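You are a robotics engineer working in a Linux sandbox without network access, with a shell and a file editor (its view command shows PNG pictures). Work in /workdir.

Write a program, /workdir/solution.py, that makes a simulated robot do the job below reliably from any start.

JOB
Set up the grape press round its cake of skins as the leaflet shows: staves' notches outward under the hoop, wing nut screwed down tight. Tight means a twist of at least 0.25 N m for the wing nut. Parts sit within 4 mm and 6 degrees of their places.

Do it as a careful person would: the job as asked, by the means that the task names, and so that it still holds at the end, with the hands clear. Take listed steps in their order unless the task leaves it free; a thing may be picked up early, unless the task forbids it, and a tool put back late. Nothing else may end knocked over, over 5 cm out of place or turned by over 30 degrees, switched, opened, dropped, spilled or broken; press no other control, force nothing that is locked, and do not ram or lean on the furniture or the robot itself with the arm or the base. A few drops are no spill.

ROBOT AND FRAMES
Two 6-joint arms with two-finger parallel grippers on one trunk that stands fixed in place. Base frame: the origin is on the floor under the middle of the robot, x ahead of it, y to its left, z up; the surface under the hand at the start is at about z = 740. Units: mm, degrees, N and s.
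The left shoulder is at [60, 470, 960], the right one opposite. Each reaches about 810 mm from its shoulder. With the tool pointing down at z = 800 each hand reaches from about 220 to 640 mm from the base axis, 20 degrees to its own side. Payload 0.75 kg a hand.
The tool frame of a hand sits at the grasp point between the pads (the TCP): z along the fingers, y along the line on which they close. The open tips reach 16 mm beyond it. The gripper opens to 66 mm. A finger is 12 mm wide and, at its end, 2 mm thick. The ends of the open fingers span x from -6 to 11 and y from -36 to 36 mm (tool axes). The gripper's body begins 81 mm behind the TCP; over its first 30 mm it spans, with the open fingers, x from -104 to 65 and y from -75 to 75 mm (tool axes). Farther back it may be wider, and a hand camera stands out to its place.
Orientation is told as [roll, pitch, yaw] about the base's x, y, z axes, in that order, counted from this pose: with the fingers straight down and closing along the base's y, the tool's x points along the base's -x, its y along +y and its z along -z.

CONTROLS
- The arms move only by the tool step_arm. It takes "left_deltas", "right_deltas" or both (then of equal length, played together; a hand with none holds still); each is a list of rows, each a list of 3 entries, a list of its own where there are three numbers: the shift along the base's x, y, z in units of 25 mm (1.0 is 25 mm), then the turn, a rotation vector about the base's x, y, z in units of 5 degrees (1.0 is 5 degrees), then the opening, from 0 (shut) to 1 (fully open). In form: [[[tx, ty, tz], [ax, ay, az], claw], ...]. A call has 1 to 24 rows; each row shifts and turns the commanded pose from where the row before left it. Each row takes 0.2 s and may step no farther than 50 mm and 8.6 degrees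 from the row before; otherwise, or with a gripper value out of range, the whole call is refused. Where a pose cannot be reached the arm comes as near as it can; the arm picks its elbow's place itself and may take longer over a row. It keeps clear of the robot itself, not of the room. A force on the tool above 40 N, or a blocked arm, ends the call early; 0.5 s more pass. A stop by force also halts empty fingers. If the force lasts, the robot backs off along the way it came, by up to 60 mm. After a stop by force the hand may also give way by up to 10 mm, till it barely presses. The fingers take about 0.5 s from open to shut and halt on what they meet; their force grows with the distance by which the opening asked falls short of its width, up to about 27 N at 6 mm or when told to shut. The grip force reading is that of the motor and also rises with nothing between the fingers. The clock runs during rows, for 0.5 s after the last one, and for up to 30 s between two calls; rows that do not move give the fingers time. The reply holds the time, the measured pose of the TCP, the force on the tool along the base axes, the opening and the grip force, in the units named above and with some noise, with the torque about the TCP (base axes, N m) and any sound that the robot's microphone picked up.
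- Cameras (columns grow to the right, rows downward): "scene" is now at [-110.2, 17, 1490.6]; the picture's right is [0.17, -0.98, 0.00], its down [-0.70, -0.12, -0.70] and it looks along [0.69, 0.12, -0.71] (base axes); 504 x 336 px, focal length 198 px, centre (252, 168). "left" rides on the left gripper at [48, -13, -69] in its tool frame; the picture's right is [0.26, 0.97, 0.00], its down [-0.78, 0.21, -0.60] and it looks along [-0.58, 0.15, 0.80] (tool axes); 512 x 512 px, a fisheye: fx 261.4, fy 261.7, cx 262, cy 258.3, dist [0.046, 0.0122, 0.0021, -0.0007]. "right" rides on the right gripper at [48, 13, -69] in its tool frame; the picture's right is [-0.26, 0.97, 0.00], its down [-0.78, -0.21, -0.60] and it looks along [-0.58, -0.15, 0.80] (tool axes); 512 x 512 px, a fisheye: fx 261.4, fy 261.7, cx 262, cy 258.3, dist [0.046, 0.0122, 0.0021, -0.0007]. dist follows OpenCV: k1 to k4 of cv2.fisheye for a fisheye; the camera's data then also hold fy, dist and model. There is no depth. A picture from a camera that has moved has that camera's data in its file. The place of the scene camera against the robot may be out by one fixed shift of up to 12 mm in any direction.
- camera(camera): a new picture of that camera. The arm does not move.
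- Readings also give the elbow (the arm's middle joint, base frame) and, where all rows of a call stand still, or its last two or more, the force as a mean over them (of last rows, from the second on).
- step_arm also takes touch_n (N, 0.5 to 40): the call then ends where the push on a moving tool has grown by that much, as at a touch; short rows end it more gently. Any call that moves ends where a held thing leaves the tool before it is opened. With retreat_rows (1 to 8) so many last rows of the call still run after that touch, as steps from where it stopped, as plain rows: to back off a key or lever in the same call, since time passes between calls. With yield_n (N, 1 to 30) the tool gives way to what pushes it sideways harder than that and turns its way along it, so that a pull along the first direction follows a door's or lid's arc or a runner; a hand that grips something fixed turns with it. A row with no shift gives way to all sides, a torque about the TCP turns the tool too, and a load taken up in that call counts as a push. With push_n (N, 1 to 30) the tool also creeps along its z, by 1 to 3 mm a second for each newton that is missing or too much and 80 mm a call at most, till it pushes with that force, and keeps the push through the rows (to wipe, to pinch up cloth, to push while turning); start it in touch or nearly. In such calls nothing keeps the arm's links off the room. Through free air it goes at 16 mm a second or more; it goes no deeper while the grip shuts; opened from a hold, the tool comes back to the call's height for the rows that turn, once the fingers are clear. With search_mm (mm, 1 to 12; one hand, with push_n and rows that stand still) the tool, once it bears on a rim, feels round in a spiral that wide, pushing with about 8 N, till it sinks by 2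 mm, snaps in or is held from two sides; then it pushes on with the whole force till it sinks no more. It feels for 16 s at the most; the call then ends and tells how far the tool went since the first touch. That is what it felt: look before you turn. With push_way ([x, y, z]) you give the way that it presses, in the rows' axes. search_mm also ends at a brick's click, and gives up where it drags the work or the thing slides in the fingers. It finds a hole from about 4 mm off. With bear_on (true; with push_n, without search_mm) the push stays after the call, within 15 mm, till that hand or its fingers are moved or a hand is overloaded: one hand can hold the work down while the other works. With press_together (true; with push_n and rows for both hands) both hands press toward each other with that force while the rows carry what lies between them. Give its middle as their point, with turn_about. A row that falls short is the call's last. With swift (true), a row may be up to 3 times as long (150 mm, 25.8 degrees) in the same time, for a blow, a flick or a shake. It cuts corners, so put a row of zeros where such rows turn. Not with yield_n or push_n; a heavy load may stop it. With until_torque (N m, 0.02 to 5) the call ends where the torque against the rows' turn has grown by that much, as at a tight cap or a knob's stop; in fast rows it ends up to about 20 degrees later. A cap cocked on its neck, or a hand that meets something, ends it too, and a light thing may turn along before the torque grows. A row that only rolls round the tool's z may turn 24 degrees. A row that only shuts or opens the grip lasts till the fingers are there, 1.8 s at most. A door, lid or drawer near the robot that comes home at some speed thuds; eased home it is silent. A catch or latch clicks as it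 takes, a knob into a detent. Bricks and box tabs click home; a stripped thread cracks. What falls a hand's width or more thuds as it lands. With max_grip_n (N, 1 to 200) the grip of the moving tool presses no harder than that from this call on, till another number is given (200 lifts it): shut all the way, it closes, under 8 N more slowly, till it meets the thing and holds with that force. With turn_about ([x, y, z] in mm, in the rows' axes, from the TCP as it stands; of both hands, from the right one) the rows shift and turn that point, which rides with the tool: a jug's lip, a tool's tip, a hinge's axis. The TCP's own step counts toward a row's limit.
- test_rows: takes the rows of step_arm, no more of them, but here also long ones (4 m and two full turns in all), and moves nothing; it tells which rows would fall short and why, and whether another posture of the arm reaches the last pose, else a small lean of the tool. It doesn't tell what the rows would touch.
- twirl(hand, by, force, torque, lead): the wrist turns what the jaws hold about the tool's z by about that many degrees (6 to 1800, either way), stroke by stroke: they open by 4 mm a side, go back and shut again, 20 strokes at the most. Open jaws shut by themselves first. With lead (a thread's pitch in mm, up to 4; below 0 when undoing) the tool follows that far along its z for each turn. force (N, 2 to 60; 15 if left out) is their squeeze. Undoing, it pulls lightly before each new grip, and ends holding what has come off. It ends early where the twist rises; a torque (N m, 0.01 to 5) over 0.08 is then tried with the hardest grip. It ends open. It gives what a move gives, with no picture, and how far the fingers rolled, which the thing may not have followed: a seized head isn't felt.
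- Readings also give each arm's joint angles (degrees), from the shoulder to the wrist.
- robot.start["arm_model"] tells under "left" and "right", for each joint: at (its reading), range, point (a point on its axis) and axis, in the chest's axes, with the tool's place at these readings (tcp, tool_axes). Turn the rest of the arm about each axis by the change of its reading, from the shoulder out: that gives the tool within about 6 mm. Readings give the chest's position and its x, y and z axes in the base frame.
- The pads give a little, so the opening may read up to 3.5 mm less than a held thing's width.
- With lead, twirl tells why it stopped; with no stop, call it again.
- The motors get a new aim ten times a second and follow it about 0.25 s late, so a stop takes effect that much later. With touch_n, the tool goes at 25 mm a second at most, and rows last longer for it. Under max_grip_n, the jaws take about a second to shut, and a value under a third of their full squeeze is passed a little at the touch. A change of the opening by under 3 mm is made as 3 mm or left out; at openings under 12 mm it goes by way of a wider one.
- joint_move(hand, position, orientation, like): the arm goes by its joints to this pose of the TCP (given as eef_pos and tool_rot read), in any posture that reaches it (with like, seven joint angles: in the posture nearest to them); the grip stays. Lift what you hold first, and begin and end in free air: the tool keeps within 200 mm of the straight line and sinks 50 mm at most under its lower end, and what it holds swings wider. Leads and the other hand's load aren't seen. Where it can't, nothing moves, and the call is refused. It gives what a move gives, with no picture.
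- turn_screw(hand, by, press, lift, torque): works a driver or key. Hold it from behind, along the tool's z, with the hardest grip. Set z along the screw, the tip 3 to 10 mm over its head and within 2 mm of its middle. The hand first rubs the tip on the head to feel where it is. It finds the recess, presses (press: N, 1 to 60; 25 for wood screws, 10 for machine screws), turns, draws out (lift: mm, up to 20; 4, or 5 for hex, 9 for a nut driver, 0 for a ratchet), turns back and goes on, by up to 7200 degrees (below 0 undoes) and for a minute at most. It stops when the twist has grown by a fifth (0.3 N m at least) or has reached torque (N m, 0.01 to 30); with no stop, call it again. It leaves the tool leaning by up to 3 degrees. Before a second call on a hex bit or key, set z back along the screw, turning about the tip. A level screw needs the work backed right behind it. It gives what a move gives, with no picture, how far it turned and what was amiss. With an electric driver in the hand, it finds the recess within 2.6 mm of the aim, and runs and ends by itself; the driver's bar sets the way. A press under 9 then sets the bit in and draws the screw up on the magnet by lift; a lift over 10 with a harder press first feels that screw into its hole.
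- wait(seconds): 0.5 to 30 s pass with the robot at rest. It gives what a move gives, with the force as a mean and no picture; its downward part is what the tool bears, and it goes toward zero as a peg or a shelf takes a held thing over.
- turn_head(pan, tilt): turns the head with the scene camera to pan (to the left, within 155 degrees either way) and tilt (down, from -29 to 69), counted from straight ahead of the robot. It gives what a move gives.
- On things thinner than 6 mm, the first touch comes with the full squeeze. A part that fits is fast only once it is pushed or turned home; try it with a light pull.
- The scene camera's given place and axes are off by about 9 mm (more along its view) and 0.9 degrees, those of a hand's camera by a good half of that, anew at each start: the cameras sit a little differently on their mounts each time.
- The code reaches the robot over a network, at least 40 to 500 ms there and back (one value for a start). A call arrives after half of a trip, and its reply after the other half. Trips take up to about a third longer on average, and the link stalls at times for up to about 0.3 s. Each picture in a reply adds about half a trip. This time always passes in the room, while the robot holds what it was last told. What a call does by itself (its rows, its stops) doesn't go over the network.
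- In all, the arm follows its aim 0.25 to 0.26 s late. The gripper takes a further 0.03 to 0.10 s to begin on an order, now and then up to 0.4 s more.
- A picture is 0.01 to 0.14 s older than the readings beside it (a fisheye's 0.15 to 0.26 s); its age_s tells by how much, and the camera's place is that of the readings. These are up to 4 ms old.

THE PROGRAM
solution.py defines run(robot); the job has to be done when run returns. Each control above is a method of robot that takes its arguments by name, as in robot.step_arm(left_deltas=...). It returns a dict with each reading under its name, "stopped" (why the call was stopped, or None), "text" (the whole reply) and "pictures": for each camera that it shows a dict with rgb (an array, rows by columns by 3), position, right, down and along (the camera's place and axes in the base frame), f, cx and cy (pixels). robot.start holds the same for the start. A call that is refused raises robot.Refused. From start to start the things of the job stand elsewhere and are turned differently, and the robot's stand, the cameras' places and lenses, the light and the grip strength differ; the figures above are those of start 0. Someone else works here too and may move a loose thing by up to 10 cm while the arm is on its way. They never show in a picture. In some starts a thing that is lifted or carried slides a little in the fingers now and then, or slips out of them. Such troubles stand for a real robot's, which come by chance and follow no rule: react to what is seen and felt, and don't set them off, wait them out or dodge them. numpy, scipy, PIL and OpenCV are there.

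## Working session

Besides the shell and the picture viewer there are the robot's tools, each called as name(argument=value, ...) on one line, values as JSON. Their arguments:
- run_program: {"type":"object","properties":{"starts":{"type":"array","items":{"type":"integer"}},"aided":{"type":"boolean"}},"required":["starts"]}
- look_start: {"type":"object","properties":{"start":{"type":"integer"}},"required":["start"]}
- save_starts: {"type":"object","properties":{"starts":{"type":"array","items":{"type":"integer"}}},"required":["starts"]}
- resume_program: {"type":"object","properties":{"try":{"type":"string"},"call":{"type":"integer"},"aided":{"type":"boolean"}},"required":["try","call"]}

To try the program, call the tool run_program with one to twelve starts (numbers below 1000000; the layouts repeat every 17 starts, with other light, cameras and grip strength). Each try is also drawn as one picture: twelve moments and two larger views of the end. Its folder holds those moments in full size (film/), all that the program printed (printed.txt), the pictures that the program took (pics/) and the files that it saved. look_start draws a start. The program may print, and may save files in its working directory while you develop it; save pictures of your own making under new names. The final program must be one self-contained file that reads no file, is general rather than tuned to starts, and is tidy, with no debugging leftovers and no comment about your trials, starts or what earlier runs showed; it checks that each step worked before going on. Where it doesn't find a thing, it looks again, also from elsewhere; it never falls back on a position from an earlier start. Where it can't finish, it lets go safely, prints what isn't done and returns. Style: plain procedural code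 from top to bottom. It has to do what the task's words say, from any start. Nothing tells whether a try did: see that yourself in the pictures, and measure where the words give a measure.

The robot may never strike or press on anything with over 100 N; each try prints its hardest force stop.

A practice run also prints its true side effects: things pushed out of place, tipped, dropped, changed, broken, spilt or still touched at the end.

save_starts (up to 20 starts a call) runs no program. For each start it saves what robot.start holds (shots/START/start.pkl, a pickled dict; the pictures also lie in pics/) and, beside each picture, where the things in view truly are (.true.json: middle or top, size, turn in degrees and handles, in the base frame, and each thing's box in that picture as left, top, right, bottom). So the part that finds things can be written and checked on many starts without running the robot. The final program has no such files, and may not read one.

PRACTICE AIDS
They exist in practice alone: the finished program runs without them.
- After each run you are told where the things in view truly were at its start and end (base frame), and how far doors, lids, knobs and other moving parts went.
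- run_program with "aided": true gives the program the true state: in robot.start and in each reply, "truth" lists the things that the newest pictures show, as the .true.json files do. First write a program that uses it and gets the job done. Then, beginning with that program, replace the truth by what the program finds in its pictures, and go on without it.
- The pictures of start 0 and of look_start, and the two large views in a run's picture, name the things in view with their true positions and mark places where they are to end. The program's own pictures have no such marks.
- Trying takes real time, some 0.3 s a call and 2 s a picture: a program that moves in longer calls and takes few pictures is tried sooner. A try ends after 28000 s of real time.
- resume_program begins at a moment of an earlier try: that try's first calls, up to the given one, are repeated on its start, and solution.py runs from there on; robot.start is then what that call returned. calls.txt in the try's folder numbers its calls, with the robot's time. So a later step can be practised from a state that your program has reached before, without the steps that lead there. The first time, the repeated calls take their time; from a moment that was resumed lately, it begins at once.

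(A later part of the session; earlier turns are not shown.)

run_program(starts=[34,37,38,39,40,41,44,48], aided=true)

```text
start 34: the program ran to its end; ended at 2087 s after 1012 calls; force stops 0; side effects: none; picture: runs/033_start34/film.png
truly, at the start (base frame, mm): press base middle [419.0, 3.0, 840.0], turned -100.0 degrees; oak stave middle [609.0, 217.0, 791.0], turned -164.0 degrees; oak stave middle [596.0, 80.0, 791.0], turned -170.0 degrees; oak stave middle [419.0, 432.0, 791.0], turned -111.0 degrees; oak stave middle [359.0, 499.0, 791.0], turned -89.0 degrees; oak stave middle [639.0, -93.0, 791.0], turned 100.0 degrees; oak stave middle [609.0, 300.0, 791.0], turned 114.0 degrees; oak stave middle [512.0, 182.0, 791.0], turned 172.0 degrees; oak stave middle [559.0, 171.0, 791.0], turned -30.0 degrees; iron hoop middle [336.0, -242.0, 749.0], turned 84.0 degrees; half board middle [566.0, -164.0, 760.0], turned -99.0 degrees; dark block middle [526.0, -312.0, 752.0], turned -29.0 degrees; half board middle [635.0, -330.0, 760.0], turned -1.0 degrees; dark block middle [469.0, -478.0, 752.0], turned 54.0 degrees; pressure plate middle [368.0, -409.0, 750.0], turned -166.0 degrees; wing nut middle [516.0, 256.0, 757.0], turned -6.0 degrees
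truly, at the end (base frame, mm): press base middle [419.0, 3.0, 840.0], turned -100.0 degrees; oak stave middle [370.0, -31.0, 817.0], turned -145.0 degrees; oak stave middle [360.0, 14.0, 817.0], turned 170.0 degrees; oak stave middle [454.0, -47.0, 817.0], turned -55.0 degrees; oak stave middle [385.0, 53.0, 817.0], turned 125.0 degrees; oak stave middle [479.0, -8.0, 817.0], turned -10.0 degrees; oak stave middle [409.0, -57.0, 817.0], turned -100.0 degrees; iron hoop middle [419.0, 3.0, 855.0], turned 80.0 degrees; half board middle [414.0, -22.0, 860.0], turned -100.0 degrees; dark block middle [400.0, 10.0, 888.0], turned 80.0 degrees; half board middle [425.0, 32.0, 860.0], turned 79.0 degrees; dark block middle [441.0, 2.0, 888.0], turned 80.0 degrees; pressure plate middle [420.0, 3.0, 910.0], turned 141.0 degrees; wing nut middle [419.0, 3.0, 937.0], turned -57.0 degrees; stave holder middle [383.0, 288.0, 749.0], turned -90.0 degrees
Not done: tightening the nut
[1012 2087s] base [419.   3.] -100.0 est[-2.1 -6.3] 60/2 60/0 61/0 61/0 60/0 61/0 61/0 61/0 hoop(0,0,115,0,0) board(-1,-25,120,0,0) block(-20,4,148,0,0) board(1,30,120,-1,0) block(22,3,148,0,0) plate(1,0,170,-29,0) nut(0,0,197,43,0)
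[1012 2087s] real 2134 cpu 188

start 37: the program ran to its end; ended at 1384 s after 681 calls; force stops 0; side effects: none; picture: runs/033_start37/film.png
truly, at the start (base frame, mm): press base middle [474.0, -27.0, 840.0], turned -89.0 degrees; oak stave middle [488.0, 141.0, 791.0], turned 60.0 degrees; oak stave middle [324.0, -63.0, 791.0], turned -15.0 degrees; oak stave middle [484.0, 201.0, 791.0], turned -40.0 degrees; oak stave middle [304.0, 12.0, 791.0], turned 0.0 degrees; oak stave middle [490.0, 331.0, 791.0], turned -16.0 degrees; oak stave middle [527.0, 259.0, 791.0], turned 78.0 degrees; oak stave middle [316.0, 383.0, 791.0], turned 26.0 degrees; oak stave middle [391.0, 395.0, 791.0], turned 50.0 degrees; iron hoop middle [309.0, -257.0, 749.0], turned -94.0 degrees; half board middle [531.0, -184.0, 760.0], turned -102.0 degrees; dark block middle [534.0, -461.0, 752.0], turned -2.0 degrees; half board middle [482.0, -293.0, 760.0], turned 112.0 degrees; dark block middle [341.0, -489.0, 752.0], turned -40.0 degrees; pressure plate middle [434.0, -392.0, 750.0], turned -3.0 degrees; wing nut middle [593.0, 170.0, 757.0], turned -77.0 degrees
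truly, at the end (base frame, mm): press base middle [474.0, -26.0, 840.0], turned -89.0 degrees; oak stave middle [473.0, 35.0, 817.0], turned 91.0 degrees; oak stave middle [535.0, -26.0, 817.0], turned 1.0 degrees; oak stave middle [475.0, -87.0, 817.0], turned -89.0 degrees; oak stave middle [518.0, -69.0, 817.0], turned -44.0 degrees; oak stave middle [517.0, 17.0, 817.0], turned 46.0 degrees; oak stave middle [430.0, 16.0, 817.0], turned 136.0 degrees; oak stave middle [432.0, -70.0, 817.0], turned -134.0 degrees; oak stave middle [413.0, -27.0, 817.0], turned -179.0 degrees; iron hoop middle [474.0, -25.0, 855.0], turned 91.0 degrees; half board middle [475.0, -54.0, 860.0], turned -89.0 degrees; dark block middle [452.0, -27.0, 888.0], turned 90.0 degrees; half board middle [472.0, 3.0, 860.0], turned 91.0 degrees; dark block middle [494.0, -28.0, 888.0], turned -90.0 degrees; pressure plate middle [474.0, -26.0, 910.0], turned -38.0 degrees; wing nut middle [474.0, -26.0, 937.0], turned -68.0 degrees
The press is set up.
[681 1384s] base [474. -26.] -89.0 est[ 5.2 -0.3] 61/0 61/0 61/0 62/0 61/0 61/0 61/0 61/0 hoop(0,1,115,0,0) board(1,-28,120,0,0) block(-22,-1,148,-1,0) board(-1,29,120,0,0) block(20,-2,148,-1,0) plate(0,0,170,-39,0) nut(0,0,197,21,0)
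[681 1384s] real 1724 cpu 148

start 38: the program ran to its end; ended at 2521 s after 1088 calls; force stops 0; side effects: none; picture: runs/033_start38/film.png
truly, at the start (base frame, mm): press base middle [500.0, -39.0, 840.0], turned 80.0 degrees; oak stave middle [323.0, 92.0, 791.0], turned -153.0 degrees; oak stave middle [400.0, 113.0, 791.0], turned 60.0 degrees; oak stave middle [519.0, 335.0, 791.0], turned -25.0 degrees; oak stave middle [411.0, 439.0, 791.0], turned -169.0 degrees; oak stave middle [452.0, 367.0, 791.0], turned 86.0 degrees; oak stave middle [511.0, 216.0, 791.0], turned 175.0 degrees; oak stave middle [319.0, 389.0, 791.0], turned 159.0 degrees; oak stave middle [648.0, 127.0, 791.0], turned 63.0 degrees; iron hoop middle [385.0, -287.0, 749.0], turned -87.0 degrees; half board middle [606.0, -224.0, 760.0], turned -86.0 degrees; dark block middle [505.0, -333.0, 752.0], turned 87.0 degrees; half board middle [614.0, -323.0, 760.0], turned -67.0 degrees; dark block middle [599.0, -432.0, 752.0], turned -138.0 degrees; pressure plate middle [423.0, -488.0, 750.0], turned -9.0 degrees; wing nut middle [619.0, 194.0, 757.0], turned -107.0 degrees
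truly, at the end (base frame, mm): press base middle [500.0, -39.0, 840.0], turned 80.0 degrees; oak stave middle [440.0, -28.0, 817.0], turned 170.0 degrees; oak stave middle [449.0, -74.0, 817.0], turned -145.0 degrees; oak stave middle [534.0, -89.0, 817.0], turned -55.0 degrees; oak stave middle [489.0, -99.0, 817.0], turned -100.0 degrees; oak stave middle [465.0, 11.0, 817.0], turned 125.0 degrees; iron hoop middle [499.0, -39.0, 855.0], turned 125.0 degrees; half board middle [495.0, -66.0, 860.0], turned -100.0 degrees; dark block middle [520.0, -43.0, 888.0], turned 80.0 degrees; half board middle [504.0, -10.0, 860.0], turned 79.0 degrees; dark block middle [478.0, -36.0, 888.0], turned -102.0 degrees; pressure plate middle [499.0, -40.0, 910.0], turned 146.0 degrees; wing nut middle [500.0, -39.0, 937.0], turned 38.0 degrees; stave holder middle [432.0, 238.0, 749.0], turned -90.0 degrees
The press is set up.
[1088 2520s] base [500. -39.] 80.0 est[ 1.6 -4.4] 60/0 61/0 61/0 62/0 60/0 61/0 60/0 61/0 hoop(-1,-0,115,-45,0) board(-0,-27,120,0,0) block(20,-0,148,0,0) board(-1,29,120,-1,0) block(-22,-1,148,-2,0) plate(-1,-1,170,-24,0) nut(0,0,197,-42,0)
[1088 2520s] real 2568 cpu 260

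start 39: the program ran to its end; ended at 1781 s after 991 calls; force stops 0; side effects: none; picture: runs/033_start39/film.png
truly, at the start (base frame, mm): press base middle [522.0, 55.0, 840.0], turned 180.0 degrees; oak stave middle [310.0, 68.0, 791.0], turned -6.0 degrees; oak stave middle [376.0, 120.0, 791.0], turned 149.0 degrees; oak stave middle [464.0, 202.0, 791.0], turned 3.0 degrees; oak stave middle [639.0, 426.0, 791.0], turned -11.0 degrees; oak stave middle [438.0, 486.0, 791.0], turned -106.0 degrees; oak stave middle [540.0, 269.0, 791.0], turned -149.0 degrees; oak stave middle [571.0, 347.0, 791.0], turned -33.0 degrees; oak stave middle [639.0, 361.0, 791.0], turned -120.0 degrees; iron hoop middle [388.0, -176.0, 749.0], turned -112.0 degrees; half board middle [571.0, -115.0, 760.0], turned -92.0 degrees; dark block middle [577.0, -426.0, 752.0], turned 72.0 degrees; half board middle [585.0, -233.0, 760.0], turned -101.0 degrees; dark block middle [415.0, -403.0, 752.0], turned 95.0 degrees; pressure plate middle [328.0, -352.0, 750.0], turned 8.0 degrees; wing nut middle [607.0, 250.0, 757.0], turned 160.0 degrees
truly, at the end (base frame, mm): press base middle [527.0, 43.0, 840.0], turned -178.0 degrees; oak stave middle [568.0, 88.0, 817.0], turned 48.0 degrees; oak stave middle [467.0, 41.0, 817.0], turned -178.0 degrees; oak stave middle [525.0, 104.0, 817.0], turned 92.0 degrees; oak stave middle [482.0, 85.0, 817.0], turned 137.0 degrees; oak stave middle [486.0, -2.0, 817.0], turned -132.0 degrees; iron hoop middle [526.0, 43.0, 855.0], turned 93.0 degrees; half board middle [529.0, 18.0, 860.0], turned -87.0 degrees; dark block middle [506.0, 46.0, 888.0], turned 92.0 degrees; half board middle [526.0, 71.0,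 860.0], turned 93.0 degrees; dark block middle [549.0, 48.0, 888.0], turned -87.0 degrees; pressure plate middle [528.0, 43.0, 910.0], turned -77.0 degrees; wing nut middle [527.0, 43.0, 937.0], turned 129.0 degrees; stave holder middle [433.0, 338.0, 749.0], turned -90.0 degrees
The press is set up.
[991 1781s] base [527.  43.] -178.0 est[1.7 4.4] 61/0 61/0 61/0 60/1 61/0 62/0 61/0 61/0 hoop(-1,0,115,1,0) board(1,-25,120,1,0) block(-21,4,148,0,0) board(-0,28,120,1,0) block(22,4,148,1,0) plate(1,-0,170,11,0) nut(0,0,197,37,0)
[991 1781s] real 2067 cpu 182

start 40: the program ran to its end; ended at 1402 s after 708 calls; force stops 0; side effects: none; picture: runs/033_start40/film.png
truly, at the start (base frame, mm): press base middle [474.0, -84.0, 840.0], turned -92.0 degrees; oak stave middle [543.0, 133.0, 791.0], turned -8.0 degrees; oak stave middle [585.0, 94.0, 791.0], turned 31.0 degrees; oak stave middle [648.0, 112.0, 791.0], turned 65.0 degrees; oak stave middle [535.0, 263.0, 791.0], turned -160.0 degrees; oak stave middle [364.0, 361.0, 791.0], turned -176.0 degrees; oak stave middle [335.0, -104.0, 791.0], turned 146.0 degrees; oak stave middle [644.0, -39.0, 791.0], turned 52.0 degrees; oak stave middle [582.0, 339.0, 791.0], turned -10.0 degrees; iron hoop middle [380.0, -343.0, 749.0], turned -87.0 degrees; half board middle [594.0, -246.0, 760.0], turned -74.0 degrees; dark block middle [635.0, -395.0, 752.0], turned -62.0 degrees; half board middle [527.0, -359.0, 760.0], turned 70.0 degrees; dark block middle [721.0, -521.0, 752.0], turned 103.0 degrees; pressure plate middle [397.0, -578.0, 750.0], turned 134.0 degrees; wing nut middle [623.0, -111.0, 757.0], turned -115.0 degrees
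truly, at the end (base frame, mm): press base middle [474.0, -84.0, 840.0], turned -92.0 degrees; oak stave middle [477.0, -23.0, 817.0], turned 88.0 degrees; oak stave middle [472.0, -145.0, 817.0], turned -92.0 degrees; oak stave middle [433.0, -39.0, 817.0], turned 133.0 degrees; oak stave middle [515.0, -129.0, 817.0], turned -47.0 degrees; oak stave middle [535.0, -86.0, 817.0], turned -2.0 degrees; oak stave middle [429.0, -125.0, 817.0], turned -137.0 degrees; oak stave middle [644.0, -39.0, 791.0], turned 52.0 degrees; oak stave middle [519.0, -42.0, 817.0], turned 43.0 degrees; iron hoop middle [380.0, -343.0, 749.0], turned -87.0 degrees; half board middle [596.0, -244.0, 760.0], turned -76.0 degrees; dark block middle [635.0, -395.0, 752.0], turned -62.0 degrees; half board middle [527.0, -359.0, 760.0], turned 70.0 degrees; dark block middle [721.0, -521.0, 752.0], turned 103.0 degrees; pressure plate middle [397.0, -578.0, 750.0], turned 134.0 degrees
Not done: the staves, the hoop, the boards, the blocks, the plate, starting the nut, tightening the nut
[708 1402s] base [474. -84.] -92.0 est[-1.   2.1] 61/0 61/0 61/0 61/0 61/0 61/0 62/0
[708 1402s] real 1649 cpu 275

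start 41: the program ran to its end; ended at 1866 s after 978 calls; force stops 0; side effects: none; picture: runs/033_start41/film.png
truly, at the start (base frame, mm): press base middle [499.0, -86.0, 840.0], turned 3.0 degrees; oak stave middle [395.0, 110.0, 796.0], turned -90.0 degrees; oak stave middle [314.0, 225.0, 791.0], turned 179.0 degrees; oak stave middle [574.0, 196.0, 791.0], turned -170.0 degrees; oak stave middle [490.0, 355.0, 791.0], turned 41.0 degrees; oak stave middle [537.0, 178.0, 791.0], turned 23.0 degrees; oak stave middle [563.0, 250.0, 791.0], turned 112.0 degrees; oak stave middle [556.0, 110.0, 791.0], turned -155.0 degrees; oak stave middle [509.0, 54.0, 791.0], turned 103.0 degrees; iron hoop middle [389.0, -303.0, 749.0], turned -93.0 degrees; half board middle [590.0, -271.0, 760.0], turned -102.0 degrees; dark block middle [553.0, -356.0, 752.0], turned -178.0 degrees; half board middle [650.0, -379.0, 760.0], turned 176.0 degrees; dark block middle [559.0, -539.0, 752.0], turned -40.0 degrees; pressure plate middle [346.0, -531.0, 750.0], turned 20.0 degrees; wing nut middle [618.0, 223.0, 757.0], turned -95.0 degrees
truly, at the end (base frame, mm): press base middle [499.0, -86.0, 840.0], turned 3.0 degrees; oak stave middle [540.0, -41.0, 817.0], turned 48.0 degrees; oak stave middle [438.0, -89.0, 817.0], turned -177.0 degrees; oak stave middle [453.0, -44.0, 817.0], turned 138.0 degrees; oak stave middle [458.0, -131.0, 817.0], turned -132.0 degrees; oak stave middle [496.0, -25.0, 817.0], turned 93.0 degrees; iron hoop middle [498.0, -85.0, 855.0], turned 93.0 degrees; half board middle [501.0, -111.0, 860.0], turned -87.0 degrees; dark block middle [478.0, -86.0, 888.0], turned -87.0 degrees; half board middle [498.0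, -57.0, 860.0], turned 93.0 degrees; dark block middle [522.0, -83.0, 888.0], turned 92.0 degrees; pressure plate middle [499.0, -86.0, 910.0], turned 150.0 degrees; wing nut middle [499.0, -86.0, 937.0], turned -69.0 degrees
The press is set up.
[978 1866s] base [499. -86.] 3.0 est[4.4 0.7] 60/0 61/0 61/0 61/0 61/0 62/0 61/0 61/0 hoop(-1,1,115,0,0) board(1,-25,120,0,0) block(-21,1,148,0,0) board(1,29,120,0,0) block(23,2,148,-1,0) plate(0,0,170,-33,0) nut(0,0,197,18,0)
[978 1866s] real 2138 cpu 178

start 44: the program ran to its end; ended at 3527 s after 1286 calls; force stops 0; side effects: none; picture: runs/033_start44/film.png
truly, at the start (base frame, mm): press base middle [483.0, 46.0, 840.0], turned -170.0 degrees; oak stave middle [242.0, 374.0, 746.0], turned 4.0 degrees; oak stave middle [315.0, 32.0, 791.0], turned -85.0 degrees; oak stave middle [440.0, 460.0, 791.0], turned 95.0 degrees; oak stave middle [323.0, 434.0, 791.0], turned -77.0 degrees; oak stave middle [513.0, 400.0, 791.0], turned -155.0 degrees; oak stave middle [655.0, 226.0, 791.0], turned -158.0 degrees; oak stave middle [525.0, 194.0, 791.0], turned -69.0 degrees; oak stave middle [490.0, 245.0, 791.0], turned 154.0 degrees; iron hoop middle [312.0, -224.0, 749.0], turned -94.0 degrees; half board middle [513.0, -165.0, 760.0], turned 1.0 degrees; dark block middle [535.0, -481.0, 752.0], turned -7.0 degrees; half board middle [506.0, -320.0, 760.0], turned 86.0 degrees; dark block middle [302.0, -371.0, 752.0], turned -21.0 degrees; pressure plate middle [311.0, -478.0, 750.0], turned 179.0 degrees; wing nut middle [543.0, 267.0, 757.0], turned 74.0 degrees
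truly, at the end (base frame, mm): press base middle [495.0, 48.0, 840.0], turned -163.0 degrees; oak stave middle [441.0, 77.0, 817.0], turned 152.0 degrees; oak stave middle [549.0, 20.0, 817.0], turned -28.0 degrees; oak stave middle [524.0, 103.0, 817.0], turned 62.0 degrees; oak stave middle [477.0, 107.0, 817.0], turned 107.0 degrees; oak stave middle [554.0, 66.0, 817.0], turned 17.0 degrees; oak stave middle [513.0, -10.0, 817.0], turned -73.0 degrees; oak stave middle [467.0, -6.0, 817.0], turned -118.0 degrees; oak stave middle [552.0, 184.0, 762.0], turned -118.0 degrees; iron hoop middle [312.0, -224.0, 749.0], turned -94.0 degrees; half board middle [513.0, -165.0, 760.0], turned 1.0 degrees; dark block middle [535.0, -481.0, 752.0], turned -7.0 degrees; half board middle [506.0, -320.0, 760.0], turned 86.0 degrees; dark block middle [302.0, -371.0, 752.0], turned -21.0 degrees; pressure plate middle [311.0, -478.0, 750.0], turned 179.0 degrees; wing nut middle [544.0, 267.0, 757.0], turned 76.0 degrees
Not done: the staves, the hoop, the boards, the blocks, the plate, starting the nut, tightening the nut
[1286 3527s] base [495.  48.] -163.0 est[-0.5  1.6] 61/0 61/0 62/0 62/0 62/0 61/0 61/0
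[1286 3527s] real 3407 cpu 928

start 48: the program ran to its end; ended at 1517 s after 812 calls; force stops 0; side effects: none; picture: runs/033_start48/film.png
truly, at the start (base frame, mm): press base middle [508.0, -42.0, 840.0], turned -87.0 degrees; oak stave middle [372.0, 64.0, 791.0], turned -13.0 degrees; oak stave middle [311.0, 304.0, 791.0], turned -163.0 degrees; oak stave middle [319.0, 93.0, 791.0], turned -155.0 degrees; oak stave middle [483.0, 410.0, 791.0], turned 131.0 degrees; oak stave middle [581.0, 103.0, 791.0], turned -84.0 degrees; oak stave middle [361.0, -21.0, 791.0], turned -50.0 degrees; oak stave middle [464.0, 107.0, 791.0], turned 108.0 degrees; oak stave middle [578.0, 193.0, 791.0], turned -35.0 degrees; iron hoop middle [381.0, -278.0, 749.0], turned -94.0 degrees; half board middle [601.0, -222.0, 760.0], turned -92.0 degrees; dark block middle [606.0, -418.0, 752.0], turned 43.0 degrees; half board middle [647.0, -318.0, 760.0], turned 108.0 degrees; dark block middle [485.0, -463.0, 752.0], turned -16.0 degrees; pressure plate middle [372.0, -448.0, 750.0], turned 80.0 degrees; wing nut middle [571.0, 265.0, 757.0], turned 22.0 degrees
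truly, at the end (base frame, mm): press base middle [508.0, -42.0, 840.0], turned -87.0 degrees; oak stave middle [467.0, -88.0, 817.0], turned -132.0 degrees; oak stave middle [511.0, -104.0, 817.0], turned -87.0 degrees; oak stave middle [548.0, 3.0, 817.0], turned 48.0 degrees; oak stave middle [447.0, -46.0, 817.0], turned -177.0 degrees; oak stave middle [504.0, 19.0, 817.0], turned 93.0 degrees; oak stave middle [462.0, -2.0, 817.0], turned 138.0 degrees; iron hoop middle [508.0, -42.0, 855.0], turned 93.0 degrees; half board middle [510.0, -68.0, 860.0], turned -85.0 degrees; dark block middle [530.0, -38.0, 888.0], turned 93.0 degrees; half board middle [506.0, -14.0, 860.0], turned 93.0 degrees; dark block middle [487.0, -46.0, 888.0], turned 93.0 degrees; pressure plate middle [508.0, -42.0, 910.0], turned 38.0 degrees; wing nut middle [508.0, -42.0, 937.0], turned -67.0 degrees
The press is set up.
[812 1517s] base [508. -42.] -87.0 est[ -1.5 -10.4] 61/0 62/0 62/0 60/0 61/0 61/0 61/0 61/0 hoop(0,0,115,0,0) board(1,-26,120,2,0) block(22,3,148,0,0) board(-1,28,120,0,0) block(-21,-3,148,0,0) plate(0,0,170,35,0) nut(0,0,197,20,0)
[812 1517s] real 1811 cpu 153
```

```bash
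cd /workdir
cut -c1-260 tmp/pl.txt | grep -n "NO\|LOOP"; echo; grep -A12 "checkpoint nut0" runs/033_start34/out.txt | cut -c1-150; tail -n 22 runs/033_start34/out.txt | head -n 19 | cut -c1-100 | uniq -f2 -c
```

```text
7:6 [474. -84.] 0:r7/20=5 1:l7/40=3 7:l7/0>r7/30=3 2:l7/50=3 6:l7/0>r7/40=2 3:l7/40>r7/30=3 5:l7/40>r7/40=2 4:NOPICK | r5/0=2 | r14/20=4 r14/20=5 | r24/30=4 r24/40t30>r24/30=3 | r34/20=2 NOPICK 62s
10:9 [535.  10.] 0:NOSEAT 1:l7/40=3 7:r7/40=3 2:l7/40=2 6:r38/50t15=8 3:r7/40=3 5:l7/40=3 4:l38/50t15=7 | r5/40t180=3 | r14/10>l14/30=6 r14/30>r14/40=7 | r24/50=6 r24/40t15=9 | r34/45=3 l32/35=3 26s

[759 1478s] checkpoint nut0
[759 1478s] wing nut left 32.2 lean 20.0 turn 0 cost 2.2  [517.1 248.9 757. ]
[776 1508s]   pick True 31.2 [ 0.9  0.2  0.3  0.   0.  -0.3]
[784 1519s]   aligned [-0.1 -0.3 14.4 -0.1 -0.   0.6] [ 1.3 -1.  -2.6] [ 1.3  0.1  0.8 -1.2  0.1 -3.6]
[786 1524s]   pressed [-0.7  0.3  0.1  0.1  0.3  0.3] [ 0.2  0.  -0.3] [ 1.3  0.1  0.8 -1.4 -0.1 -4. ]
[789 1528s]   seated? [-0.4  0.2 -0.7 -0.4  0.2  0.4] ('true-base', array([  0.,   0., 209.]), -50.0, 0, 'est', array([  0.1,  -0. , 209.3]))
[922 1886s]   nut not seen
[928 1897s]   nut not seen
[934 1911s]   nut not seen
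[940 1925s]   nut not seen
[946 1939s]   nut not seen
[952 1949s]   nut not seen
[958 1964s]   nut not seen
      1 [776 1508s]   pick True 31.2 [ 0.9  0.2  0.3  0.   0.  -0.3]
      1 [784 1519s]   aligned [-0.1 -0.3 14.4 -0.1 -0.   0.6] [ 1.3 -1.  -2.6] [ 1.3  0.1  0.8 -1.2  0.1 -3.
      1 [786 1524s]   pressed [-0.7  0.3  0.1  0.1  0.3  0.3] [ 0.2  0.  -0.3] [ 1.3  0.1  0.8 -1.4 -0.1 -4.
      1 [789 1528s]   seated? [-0.4  0.2 -0.7 -0.4  0.2  0.4] ('true-base', array([  0.,   0., 209.]), -50.0
     15 [922 1886s]   nut not seen
```

```bash
cd /workdir; cat > dev/sm.py <<'E'
"""sm.py run: counts of notable log lines per start"""
import sys,glob,re
for d in sorted(glob.glob(f'/workdir/runs/{sys.argv[1]}*')):
    try: s=open(d+'/out.txt').read()
    except OSError: continue
    c={k:len(re.findall(p,s)) for k,p in dict(picks='pick True',pickF='pick False',entries='entry',down='set down True',downF='set down False',lost='LOST',slid='SLID',unseated='not seen in seat',nopress='PRESS NOT',noplan='NO PLAN',pushed='pushed',nonut='nut not seen',aligned='aligned',tb='Traceback').items()}
    print(d[-11:],' '.join(f'{k}={v}' for k,v in c.items() if v),re.findall(r'twist ([\d.]+)',s)[-1:])
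E
python3 dev/sm.py 033
```

```text
033_start34 picks=17 pickF=3 entries=8 down=2 lost=2 pushed=8 nonut=15 aligned=7 []
033_start37 picks=16 pickF=1 entries=8 down=1 pushed=1 aligned=8 ['0.47']
033_start38 picks=23 pickF=3 entries=18 down=7 downF=2 lost=3 pushed=2 aligned=7 ['0.5']
033_start39 picks=20 pickF=3 entries=13 down=6 slid=1 pushed=1 aligned=8 ['0.47']
033_start40 picks=15 pickF=9 entries=18 down=6 downF=4 lost=1 noplan=3 []
033_start41 picks=18 entries=19 down=3 pushed=3 aligned=15 ['0.52']
033_start44 picks=14 pickF=5 entries=17 down=4 downF=2 lost=2 noplan=3 []
033_start48 picks=16 entries=11 down=1 unseated=2 pushed=5 aligned=8 ['0.53']
```

```bash
cd /workdir; wc -l src/*; ls runs | tail -20
```

```text
   73 src/a_poses.py
  165 src/b_shapes.py
  163 src/c_filter.py
  511 src/d_vision.py
  118 src/e_motion.py
  142 src/f_clear.py
  186 src/g_plan.py
  137 src/h_look.py
  150 src/i_handle.py
  261 src/j_fit.py
   99 src/k_nut.py
   70 src/z_run.py
 2075 total
026_start19
027_start19
028_start19
029_start19
030_start19
031_start19
032_start17
032_start18
032_start20
032_start21
033_start34
033_start37
033_start38
033_start39
033_start40
033_start41
033_start44
033_start48
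x007a
x007b
```

```bash
cd /workdir; cat src/z_run.py src/k_nut.py src/j_fit.py
```

```text
# ------------------------------------------------------------------ the job

def begin(robot):
    world.robot, world.cov, world.things = robot, np.zeros((0, 0)), []
    world.edge_votes, world.table_edge = 0, TABLE_AREA[0]
    world.unseen = np.ones(len(CELLS), bool)
    world.dice = np.random.default_rng(0)
    world.arms = [new_arm(side, robot.start) for side in ("left", "right")]
    take_readings(robot.start)
    world.base = new_thing(BASE, pose((450, 0, TABLE)), None, [150, 150, 0.3, 0.1, 0.1, 20])
    world.things.append(world.base)


def fit_staves():
    farthest_first = sorted(STAVE_SEATS, key=lambda seat: -(where(world.base) @ seat)[0, 3])
    return all(fill(STAVE, [seat]) for seat in farthest_first)


def fit_hoop():
    if not fill(HOOP, all_turns(HOOP_SEAT, 180)):
        return False
    straighten_staves()
    return True


def fit_boards():
    return all(fill(BOARD, [seat]) for seat in BOARD_SEATS)


def fit_blocks():
    return all(fill(BLOCK, all_turns(seat, 180)) for seat in BLOCK_SEATS)


def fit_plate():
    return fill(PLATE, all_turns(PLATE_SEAT, 20))


def fit_nut():
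    return fill(NUT, all_turns(NUT_SEAT, 20))


def tighten_nut():
    return screw_down(things_of(NUT)[0])


def clear_hands():
    """Sets down whatever is still held, and takes both hands away from the press."""
    for arm in world.arms:
        for _ in range(3):
            check_grip(arm)
            stop = arm.held and stopover_for(arm, None)
            if stop:
                set_down(arm, stop.spot)
        park(arm)


def run(robot):
    begin(robot)
    steps = [("finding the parts", first_look), ("the staves", fit_staves), ("the hoop", fit_hoop),
             ("the boards", fit_boards), ("the blocks", fit_blocks), ("the plate", fit_plate),
             ("starting the nut", fit_nut), ("tightening the nut", tighten_nut)]
    try:
        while steps and steps[0][1]():
            steps.pop(0)
    except robot.Refused as refusal:
        print("The robot refused a move:", refusal)
    clear_hands()
    print("Not done: " + ", ".join(name for name, _ in steps) if steps else "The press is set up.")


# ------------------------------------------------------------------ screwing the nut down

# The spindle is too far off for an upright tool, so the open jaws work as a leaning fork.
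FORK, PITCH, FULL_ROLL, WING_LEAD, TIGHT = 44.0, 2.0, 150.0, 22.0, 0.46


def fork_axis(arm, nut, lean):
    """A leaning tool frame in the middle of the nut."""
    middle = apply(where(world.base), (0, 0, nut.frame[2, 3] + 17))
    return pointing(middle, heading(middle - arm.shoulder), lean)


def fork(axis, roll, back=0.0):
    """The open jaws astride the nut, rolled about the axis and drawn back along it."""
    return axis @ pose((0, 0, -16 - back), (0, 0, roll))


def fork_stance(nut):
    """The arm that reaches the nut with the least lean, and that lean."""
    for lean in range(0, 46, 2):
        for arm in world.arms:
            axis = fork_axis(arm, nut, lean)
            if max(strain(arm, fork(axis, 0, back)) for back in (0, HOVER)) < 1.0:
                return arm, lean
    return None, None


def entry_roll(axis, nut):
    """The roll that puts the jaws midway between the wings, with a long stroke ahead."""
    return wrap(heading(np.cross(UP, axis[:3, :3].T @ where(nut)[:3, 1])) + 65, 180) - 65


def wrist_roll(arm):
    return true_joints(arm)[5] * arm.signs[5]


def roll_wrist(arm, to, pace, **options):
    """Rolls the wrist alone, by so many degrees a row."""
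    start = true_joints(arm)
    count = int(abs(to - wrist_roll(arm)) / pace) + 2
    steps = np.linspace(start, np.r_[start[:5], to * arm.signs[5]], count)[1:]
    return follow(arm, steps, free=False, **options)


def twist_of(arm):
    """The torque with which the hand turns something clockwise."""
    return -np.dot(world.reply[arm.side + "_ft_torque"], where(arm)[:3, 2])


def thread_left(nut):
    return nut.frame[2, 3] - PLATE_SEAT[2, 3] - 20


def see_nut(arm, nut):
    pic = take_picture(arm)
    return find_press(pic) and track(pic, nut, [doubt_of(nut, [0.3, 0.3, 1.5, 0.3, 0.3, 20])] * 2)


def stroke(arm, nut, axis):
    """Gives the nut up to half a turn, draws the fork back, and tells the twist reached."""
    entry, twist = entry_roll(axis, nut), 0.0
    settle(arm, fork(axis, entry), 1.5, (0, 0, 16))
    if norm((where(arm) - fork(axis, entry))[:3, 3]) < 3.5:
        if roll_wrist(arm, FULL_ROLL, 8 if thread_left(nut) > 2.5 else 3, until_torque=0.2):
            for _ in range(10):
                twist = twist_of(arm)
                say('    twist',round(twist,2),round(wrist_roll(arm),1),force(arm))#DEV
                if twist >= TIGHT or wrist_roll(arm) > FULL_ROLL + 12:
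                    break
                send(arm, row_to(arm, arm.command @ spin(z=2)) + row_to(arm, arm.command) * 2)
        turn = max(wrist_roll(arm) + WING_LEAD - entry - 90, 0)
        nut.frame = pose((0, 0, -turn * PITCH / 360), (0, 0, -turn)) @ nut.frame
        loosen(nut, [0, 0, 0.3, 0, 0, 8])
        roll_wrist(arm, max(wrist_roll(arm) - 55, entry), 8)
    glide(arm, where(arm) @ pose((0, 0, -HOVER)))
    return twist


def screw_down(nut):
    """Turns the nut by its wings, stroke by stroke, until it is tight on the plate."""
    arm, lean = fork_stance(nut)
    if arm is None or not clear_the_way(arm):
        return False
    set_opening(arm, FORK)
    twist = 0.0
    for _ in range(28):
        axis = fork_axis(arm, nut, lean)
        if not (travel(arm, fork(axis, entry_roll(axis, nut), HOVER)) and see_nut(arm, nut)):
            say('  nut not seen')#DEV
            look_at_thing(nut)
            set_opening(arm, FORK)
        elif twist >= TIGHT and thread_left(nut) < 1.8:
            say('  tight',arm.side,lean,round(thread_left(nut),1))#DEV
            return True
        else:
            twist = stroke(arm, nut, fork_axis(arm, nut, lean))
    return False


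# ------------------------------------------------------------------ fitting the parts

def cornered(seat, end, tilt, out, along, height):
    """A stave over its slot, tilted so that the outer corner at one end of its foot is lowest."""
    corner = pose((6, 19 * end, 0))
    lean = spin(x=-6 * end * tilt, y=4 * tilt)
    return seat @ pose((out, along * end, height)) @ corner @ lean @ inv(corner)


def stave_entries(arm, seat):
    """The ways of tilting a stave that the hand has room for, the best first."""
    way = (where(world.base) @ seat)[:3, 3] - arm.shoulder
    ahead = 1 if way @ (where(world.base) @ seat)[:3, 1] > 0 else -1
    points, scene, entries = hand_points(arm.width), scene_without(), []
    for end, tilt in ((ahead, 1), (ahead, 0.6), (-ahead, 1), (-ahead, 0.6)):
        tools = np.array([tool_for(arm, cornered(seat, end, tilt, *place))
                          for place in ((-2, -6, 22), (4, -6, 11), (1, 1, 10))])
        if np.isfinite(strain(arm, tools)).all() and clearance(points, tools, scene).min() > 1:
            entries.append((end, tilt))
    return entries[:1] * 2 + entries[1:3] + [(ahead, 0)]


def insert_stave(arm, seat):
    """Dips a corner of the foot into the slot, slides it to the slot's corner and rights it."""
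    if not (travel(arm, tool_for(arm, seat @ pose((12, 0, 40)))) and see_held(arm)):
        return False
    for end, tilt in stave_entries(arm, seat):
        def at(share, *place):
            return cornered(seat, end, share * tilt, *place)

        if not align(arm, at(1, -2, -6, 22) if tilt else raised(seat, 20), 1.8 if tilt else 0.6):
            return False
        if tilt:
            feed(arm, [at(1, -2, -6, 13), at(1, 4, -6, 12), at(1, -3, -6, 12), at(1, 4, -6, 11),
                       at(1, 0, -5, 11)])
            f1=error_from(arm,at(1,0,0,0))[:3]#DEV
            feed(arm, [at(1, 1, 2.5, 10)])
            f2=error_from(arm,at(1,0,0,0))[:3]#DEV
        feed(arm, [at(0, 0, 1.5 * (tilt > 0), 8)])
        f3=error_from(arm,seat)[:3],force(arm)#DEV
        if error_from(arm, seat)[2] < 14:
            feed(arm, [at(0, 0, 0, 1)])
        felt = error_from(arm, seat)[2]
        seen = see_held(arm, 0.8)
        error = error_from(arm, seat)
        say('  entry',end,tilt,*((f1,f2) if tilt else ()),*f3,'felt',felt.round(1),seen,error[:3])#DEV
        if max(felt, error[2]) < 9 and norm(error[:2]) < 6 and arm.width > 2.5:
            return True
        glide(arm, raised(where(arm), 26 - felt), 3)
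        if not see_held(arm, 0.8):
            return False
    return False


def lower_part(arm, seat):
    """Lines a part up over the mouth of its seat, eases it in, and lowers it the rest of the way."""
    sort = arm.held.kind
    entry = seat @ pose((-1.6 if sort is BOARD else 0, 0, 0))
    if not (travel(arm, tool_for(arm, seat @ sort.approach)) and see_held(arm)):
        return False
    for _ in range(4):
        if not align(arm, raised(entry, sort.mouth + 6), sort.slack):
            return False
        say('  aligned',error_from(arm,seat),force(arm),gap(arm.held.frame@arm.grip.tool))#DEV
        for step, height in enumerate(np.linspace(-1, sort.mouth - 7, 1 + int(sort.mouth / 15))[::-1]):
            feed(arm, [raised(seat if step else entry, height)])
            pre=error_from(arm,seat)[:3]#DEV
            if not see_held(arm, 0.8):
                return False
            error = error_from(arm, seat)
            say('  lower',round(height),pre,error,force(arm))#DEV
            if error[2] > height + (6 if step else 4):
                break
        else:
            if norm(error[:2]) < 3 and norm(error[3:]) < 4:
                return True
        feed(arm, [raised(entry, sort.mouth + 6)], 3)
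    return False


def lower_hoop(arm, seat):
    """Sinks the hoop round the staves until only the side in the fingers is still at their tops."""
    if not (travel(arm, tool_for(arm, seat @ HOOP.approach)) and see_held(arm)):
        return False
    for _ in range(4):
        if not align(arm, raised(seat, HOOP.mouth + 7), HOOP.slack):
            return False
        say('  aligned',error_from(arm,seat),force(arm),gap(arm.held.frame@arm.grip.tool))#DEV
        tips = apply(inv(arm.held.frame), FINGER_POINTS)
        side = arm.grip.tool[:3, 3] @ arm.grip.tool[:3, 1] * arm.grip.tool[:3, 1] / 65
        level = raised(seat, HOOP.mouth - max(tips[:, 2].min(), 0) + 2)
        sunk = level @ pose(62 * side, 6 * np.cross(side, UP)) @ pose(-62.4 * side)
        feed(arm, [level, sunk])
        if not see_held(arm, 0.8):
            return False
        say('  fed',error_from(arm,sunk))#DEV
        if error_from(arm, sunk)[2] < 4.5 and not align(arm, sunk, 1.0):
            return False
        error = error_from(arm, sunk)
        say('  sunk',tips[:,2].min().round(1),side,error,force(arm),gap(arm.held.frame@arm.grip.tool))#DEV
        if error[2] < 4.5 and norm(error[:2]) < 3.5:
            return True
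        feed(arm, [raised(seat, HOOP.mouth + 7)], 3)
    return False


def start_nut(arm, seat):
    """Sets the nut squarely on the spindle and presses it until its thread has taken."""
    if not (travel(arm, tool_for(arm, seat @ NUT.approach)) and see_held(arm)):
        return False
    for _ in range(4):
        if not align(arm, raised(seat, NUT.mouth + 6), NUT.slack):
            return False
        say('  aligned',error_from(arm,seat),force(arm),gap(arm.held.frame@arm.grip.tool))#DEV
        feed(arm, [raised(seat, -2)])
        if not see_held(arm, 0.8):
            return False
        error = error_from(arm, seat)
        say('  pressed',error,force(arm),gap(arm.held.frame@arm.grip.tool))#DEV
        if error[2] < 2 and norm(error[:2]) < 2.5:
            return True
        feed(arm, [raised(seat, NUT.mouth + 6)], 3)
    return False


def is_seated(arm, thing, seat):
    """Looks whether a part lies in its seat; if no view shows it there, it counts as loose."""
    for attempt in range(3):
        put(thing, where(world.base) @ seat, world.base, [1, 1, 0.5, 1, 1, 1.5])
        pic = look_at_thing(thing) if attempt else take_picture(arm)
        if pic and find_press(pic) and track(pic, thing, [doubt_of(thing, [3, 3, 5, 4, 4, 5])] * 2):
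            error = gap(inv(seat @ pose(thing.kind.middle)) @ thing.frame @ pose(thing.kind.middle))
            say('  seated?',error,truth_of(thing))#DEV
            if norm(error[:2]) < 3.4 and abs(error[2]) < 3 and norm(error[3:]) < 5:
                level = pose((*error[:2], 0), (0, 0, error[5])) if thing.kind is not STAVE else np.eye(4)
                thing.seat = seat
                put(thing, where(world.base) @ seat @ pose(thing.kind.middle) @ level @ pose(-thing.kind.middle), world.base, [0.6, 0.6, 0.2, 0.4, 0.4, 0.8])
                return True
        say('  not seen in seat')#DEV
    put(thing, where(thing), None, [1, 1, 1, 1, 1, 1])
    call_in_doubt(thing)
    return False


def lean_of(stave):
    """How far the top of a seated stave leans inward."""
    return -apply(inv(stave.seat) @ stave.frame, (0, 0, 102))[0]


def measure_leans(arms):
    """Looks at the tops of the seated staves with these arms."""
    staves = things_of(STAVE)
    for stave in staves:
        world.cov[stave.at, stave.at] += np.diag(np.square([0.2, 0.2, 0, 0.5, 1.2, 0.3]))
    tops = np.array([apply(where(stave), (-4, 0, 102)) for stave in staves])
    for arm in arms:
        pic = look_at(tops, None, [arm])
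        for stave in staves * bool(pic):
            track(pic, stave, [np.diag(np.square([0.2, 0.2, 0, 0.5, 1.5, 0.3]))])
        say('  leans',np.array([lean_of(t) for t in sorted(staves,key=lambda t:heading(t.seat[:3,3]))]),true_leans())#DEV


def push_out(stave):
    """Presses the top of a leaning stave outward with the pad of one finger."""
    lean, seat = lean_of(stave), where(world.base) @ stave.seat
    start = seat @ pose((-lean - 3, 0, 0))
    costs = grip_costs(start, STAVE_PUSHES, scene_without(stave), 0) + [
        push.cost for push in STAVE_PUSHES]
    if costs.min() == np.inf:
        return None
    side, index = np.unravel_index(costs.argmin(), costs.shape)
    arm, push = world.arms[side], STAVE_PUSHES[index]

    def goal(out, height):
        return where(world.base) @ stave.seat @ pose((out, 0, height)) @ push.tool

    set_opening(arm, min(push.width, arm.opening))
    if not (clear_the_way(arm) and travel(arm, goal(-lean - 3, 30))):
        return None
    set_opening(arm, push.width)
    for height in (12, 0):
        find_press(take_picture(arm))
        settle(arm, goal(-lean - 3, height), 1.2, PAD)
    glide(arm, goal(0.6, 0), 1, free=False)
    say('  pushed',gap(inv(goal(0,0))@where(arm)),force(arm))#DEV
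    glide(arm, goal(-3, 0), 3)
    unsettle_press()
    rise(arm, 30)
    return arm


def straighten_staves():
    """The hoop holds staves as it found them: pushes out those that would stop the boards."""
    measure_leans(world.arms)
    for _ in range(8):
        worst = max(things_of(STAVE), key=lean_of)
        arm = lean_of(worst) > 1.6 and push_out(worst)
        if not arm:
            break
        worst.frame = worst.seat
        measure_leans([arm])


def seat_for(arm, seats):
    """The seat that the held part can best be brought to in its present grip."""
    costs = seat_costs(arm.held.kind, seats, [held_grip(arm)])[:, world.arms.index(arm), 0]
    return seats[costs.argmin()] if costs.min() < np.inf else None


def stopover_for(arm, seats):
    """A place on the table for the held part; with seats, one that gives a better grip for them."""
    sort = arm.held.kind
    before = np.array([[0 if other is arm else np.inf] for other in world.arms])
    after = seat_costs(sort, seats, sort.grips).min(0) if seats else np.zeros((2, len(sort.grips)))
    return plan_stopover(arm.held, [held_grip(arm)], before, after)


def check_grip(arm):
    """Notices a part that has slipped out of the hand."""
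    if arm.held is not None and arm.width < 2.5:
        say('  LOST')#DEV
        forget(arm.held)
        arm.held, world.unseen[:] = None, True
        set_opening(arm, 20)
        rise(arm, HOVER)


def fill(sort, seats):
    """Gets a part of this kind into one of these seats, and tells whether it lies there."""
    fit = {STAVE.name: insert_stave, HOOP.name: lower_hoop, NUT.name: start_nut}.get(
        sort.name, lower_part)
    plan, tries, dead_ends = None, 0, 0
    for _ in range(20):
        for arm in world.arms:
            check_grip(arm)
        if plan is None or plan.arm.held is None:
            complete_stock()
            plan, tries = plan_move(sort, seats), 0
            say(sort.name,*((plan.arm.side,plan.grip.width,'lean',np.degrees(np.arccos(-plan.grip.tool[2,2])).round(),'turn',plan.turn,'cost',round(plan.cost,1),'stop' if plan.spot is not None else '',middle_of(plan.thing)) if plan else ('NO PLAN',[middle_of(t) for t in things_of(sort) if t.parent is None])))#DEV
            if plan is None:
                dead_ends += 1
                if dead_ends == 3:
                    return False
                for thing in things_of(sort):
                    call_in_doubt(thing)
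            elif not pick(plan):
                plan.thing.failures += 1
            continue
        arm, tries = plan.arm, tries + 1
        seat = seat_for(arm, seats) if plan.spot is None and tries < 3 else None
        if seat is None:
            plan.thing.failures += plan.spot is None
            stop = stopover_for(arm, seats) or stopover_for(arm, None)
            if stop is None:
                return False
            set_down(arm, stop.spot)
        elif fit(arm, seat) and is_seated(arm, let_go(arm, 6 if sort is HOOP else 12), seat):
            return True
    return False
```

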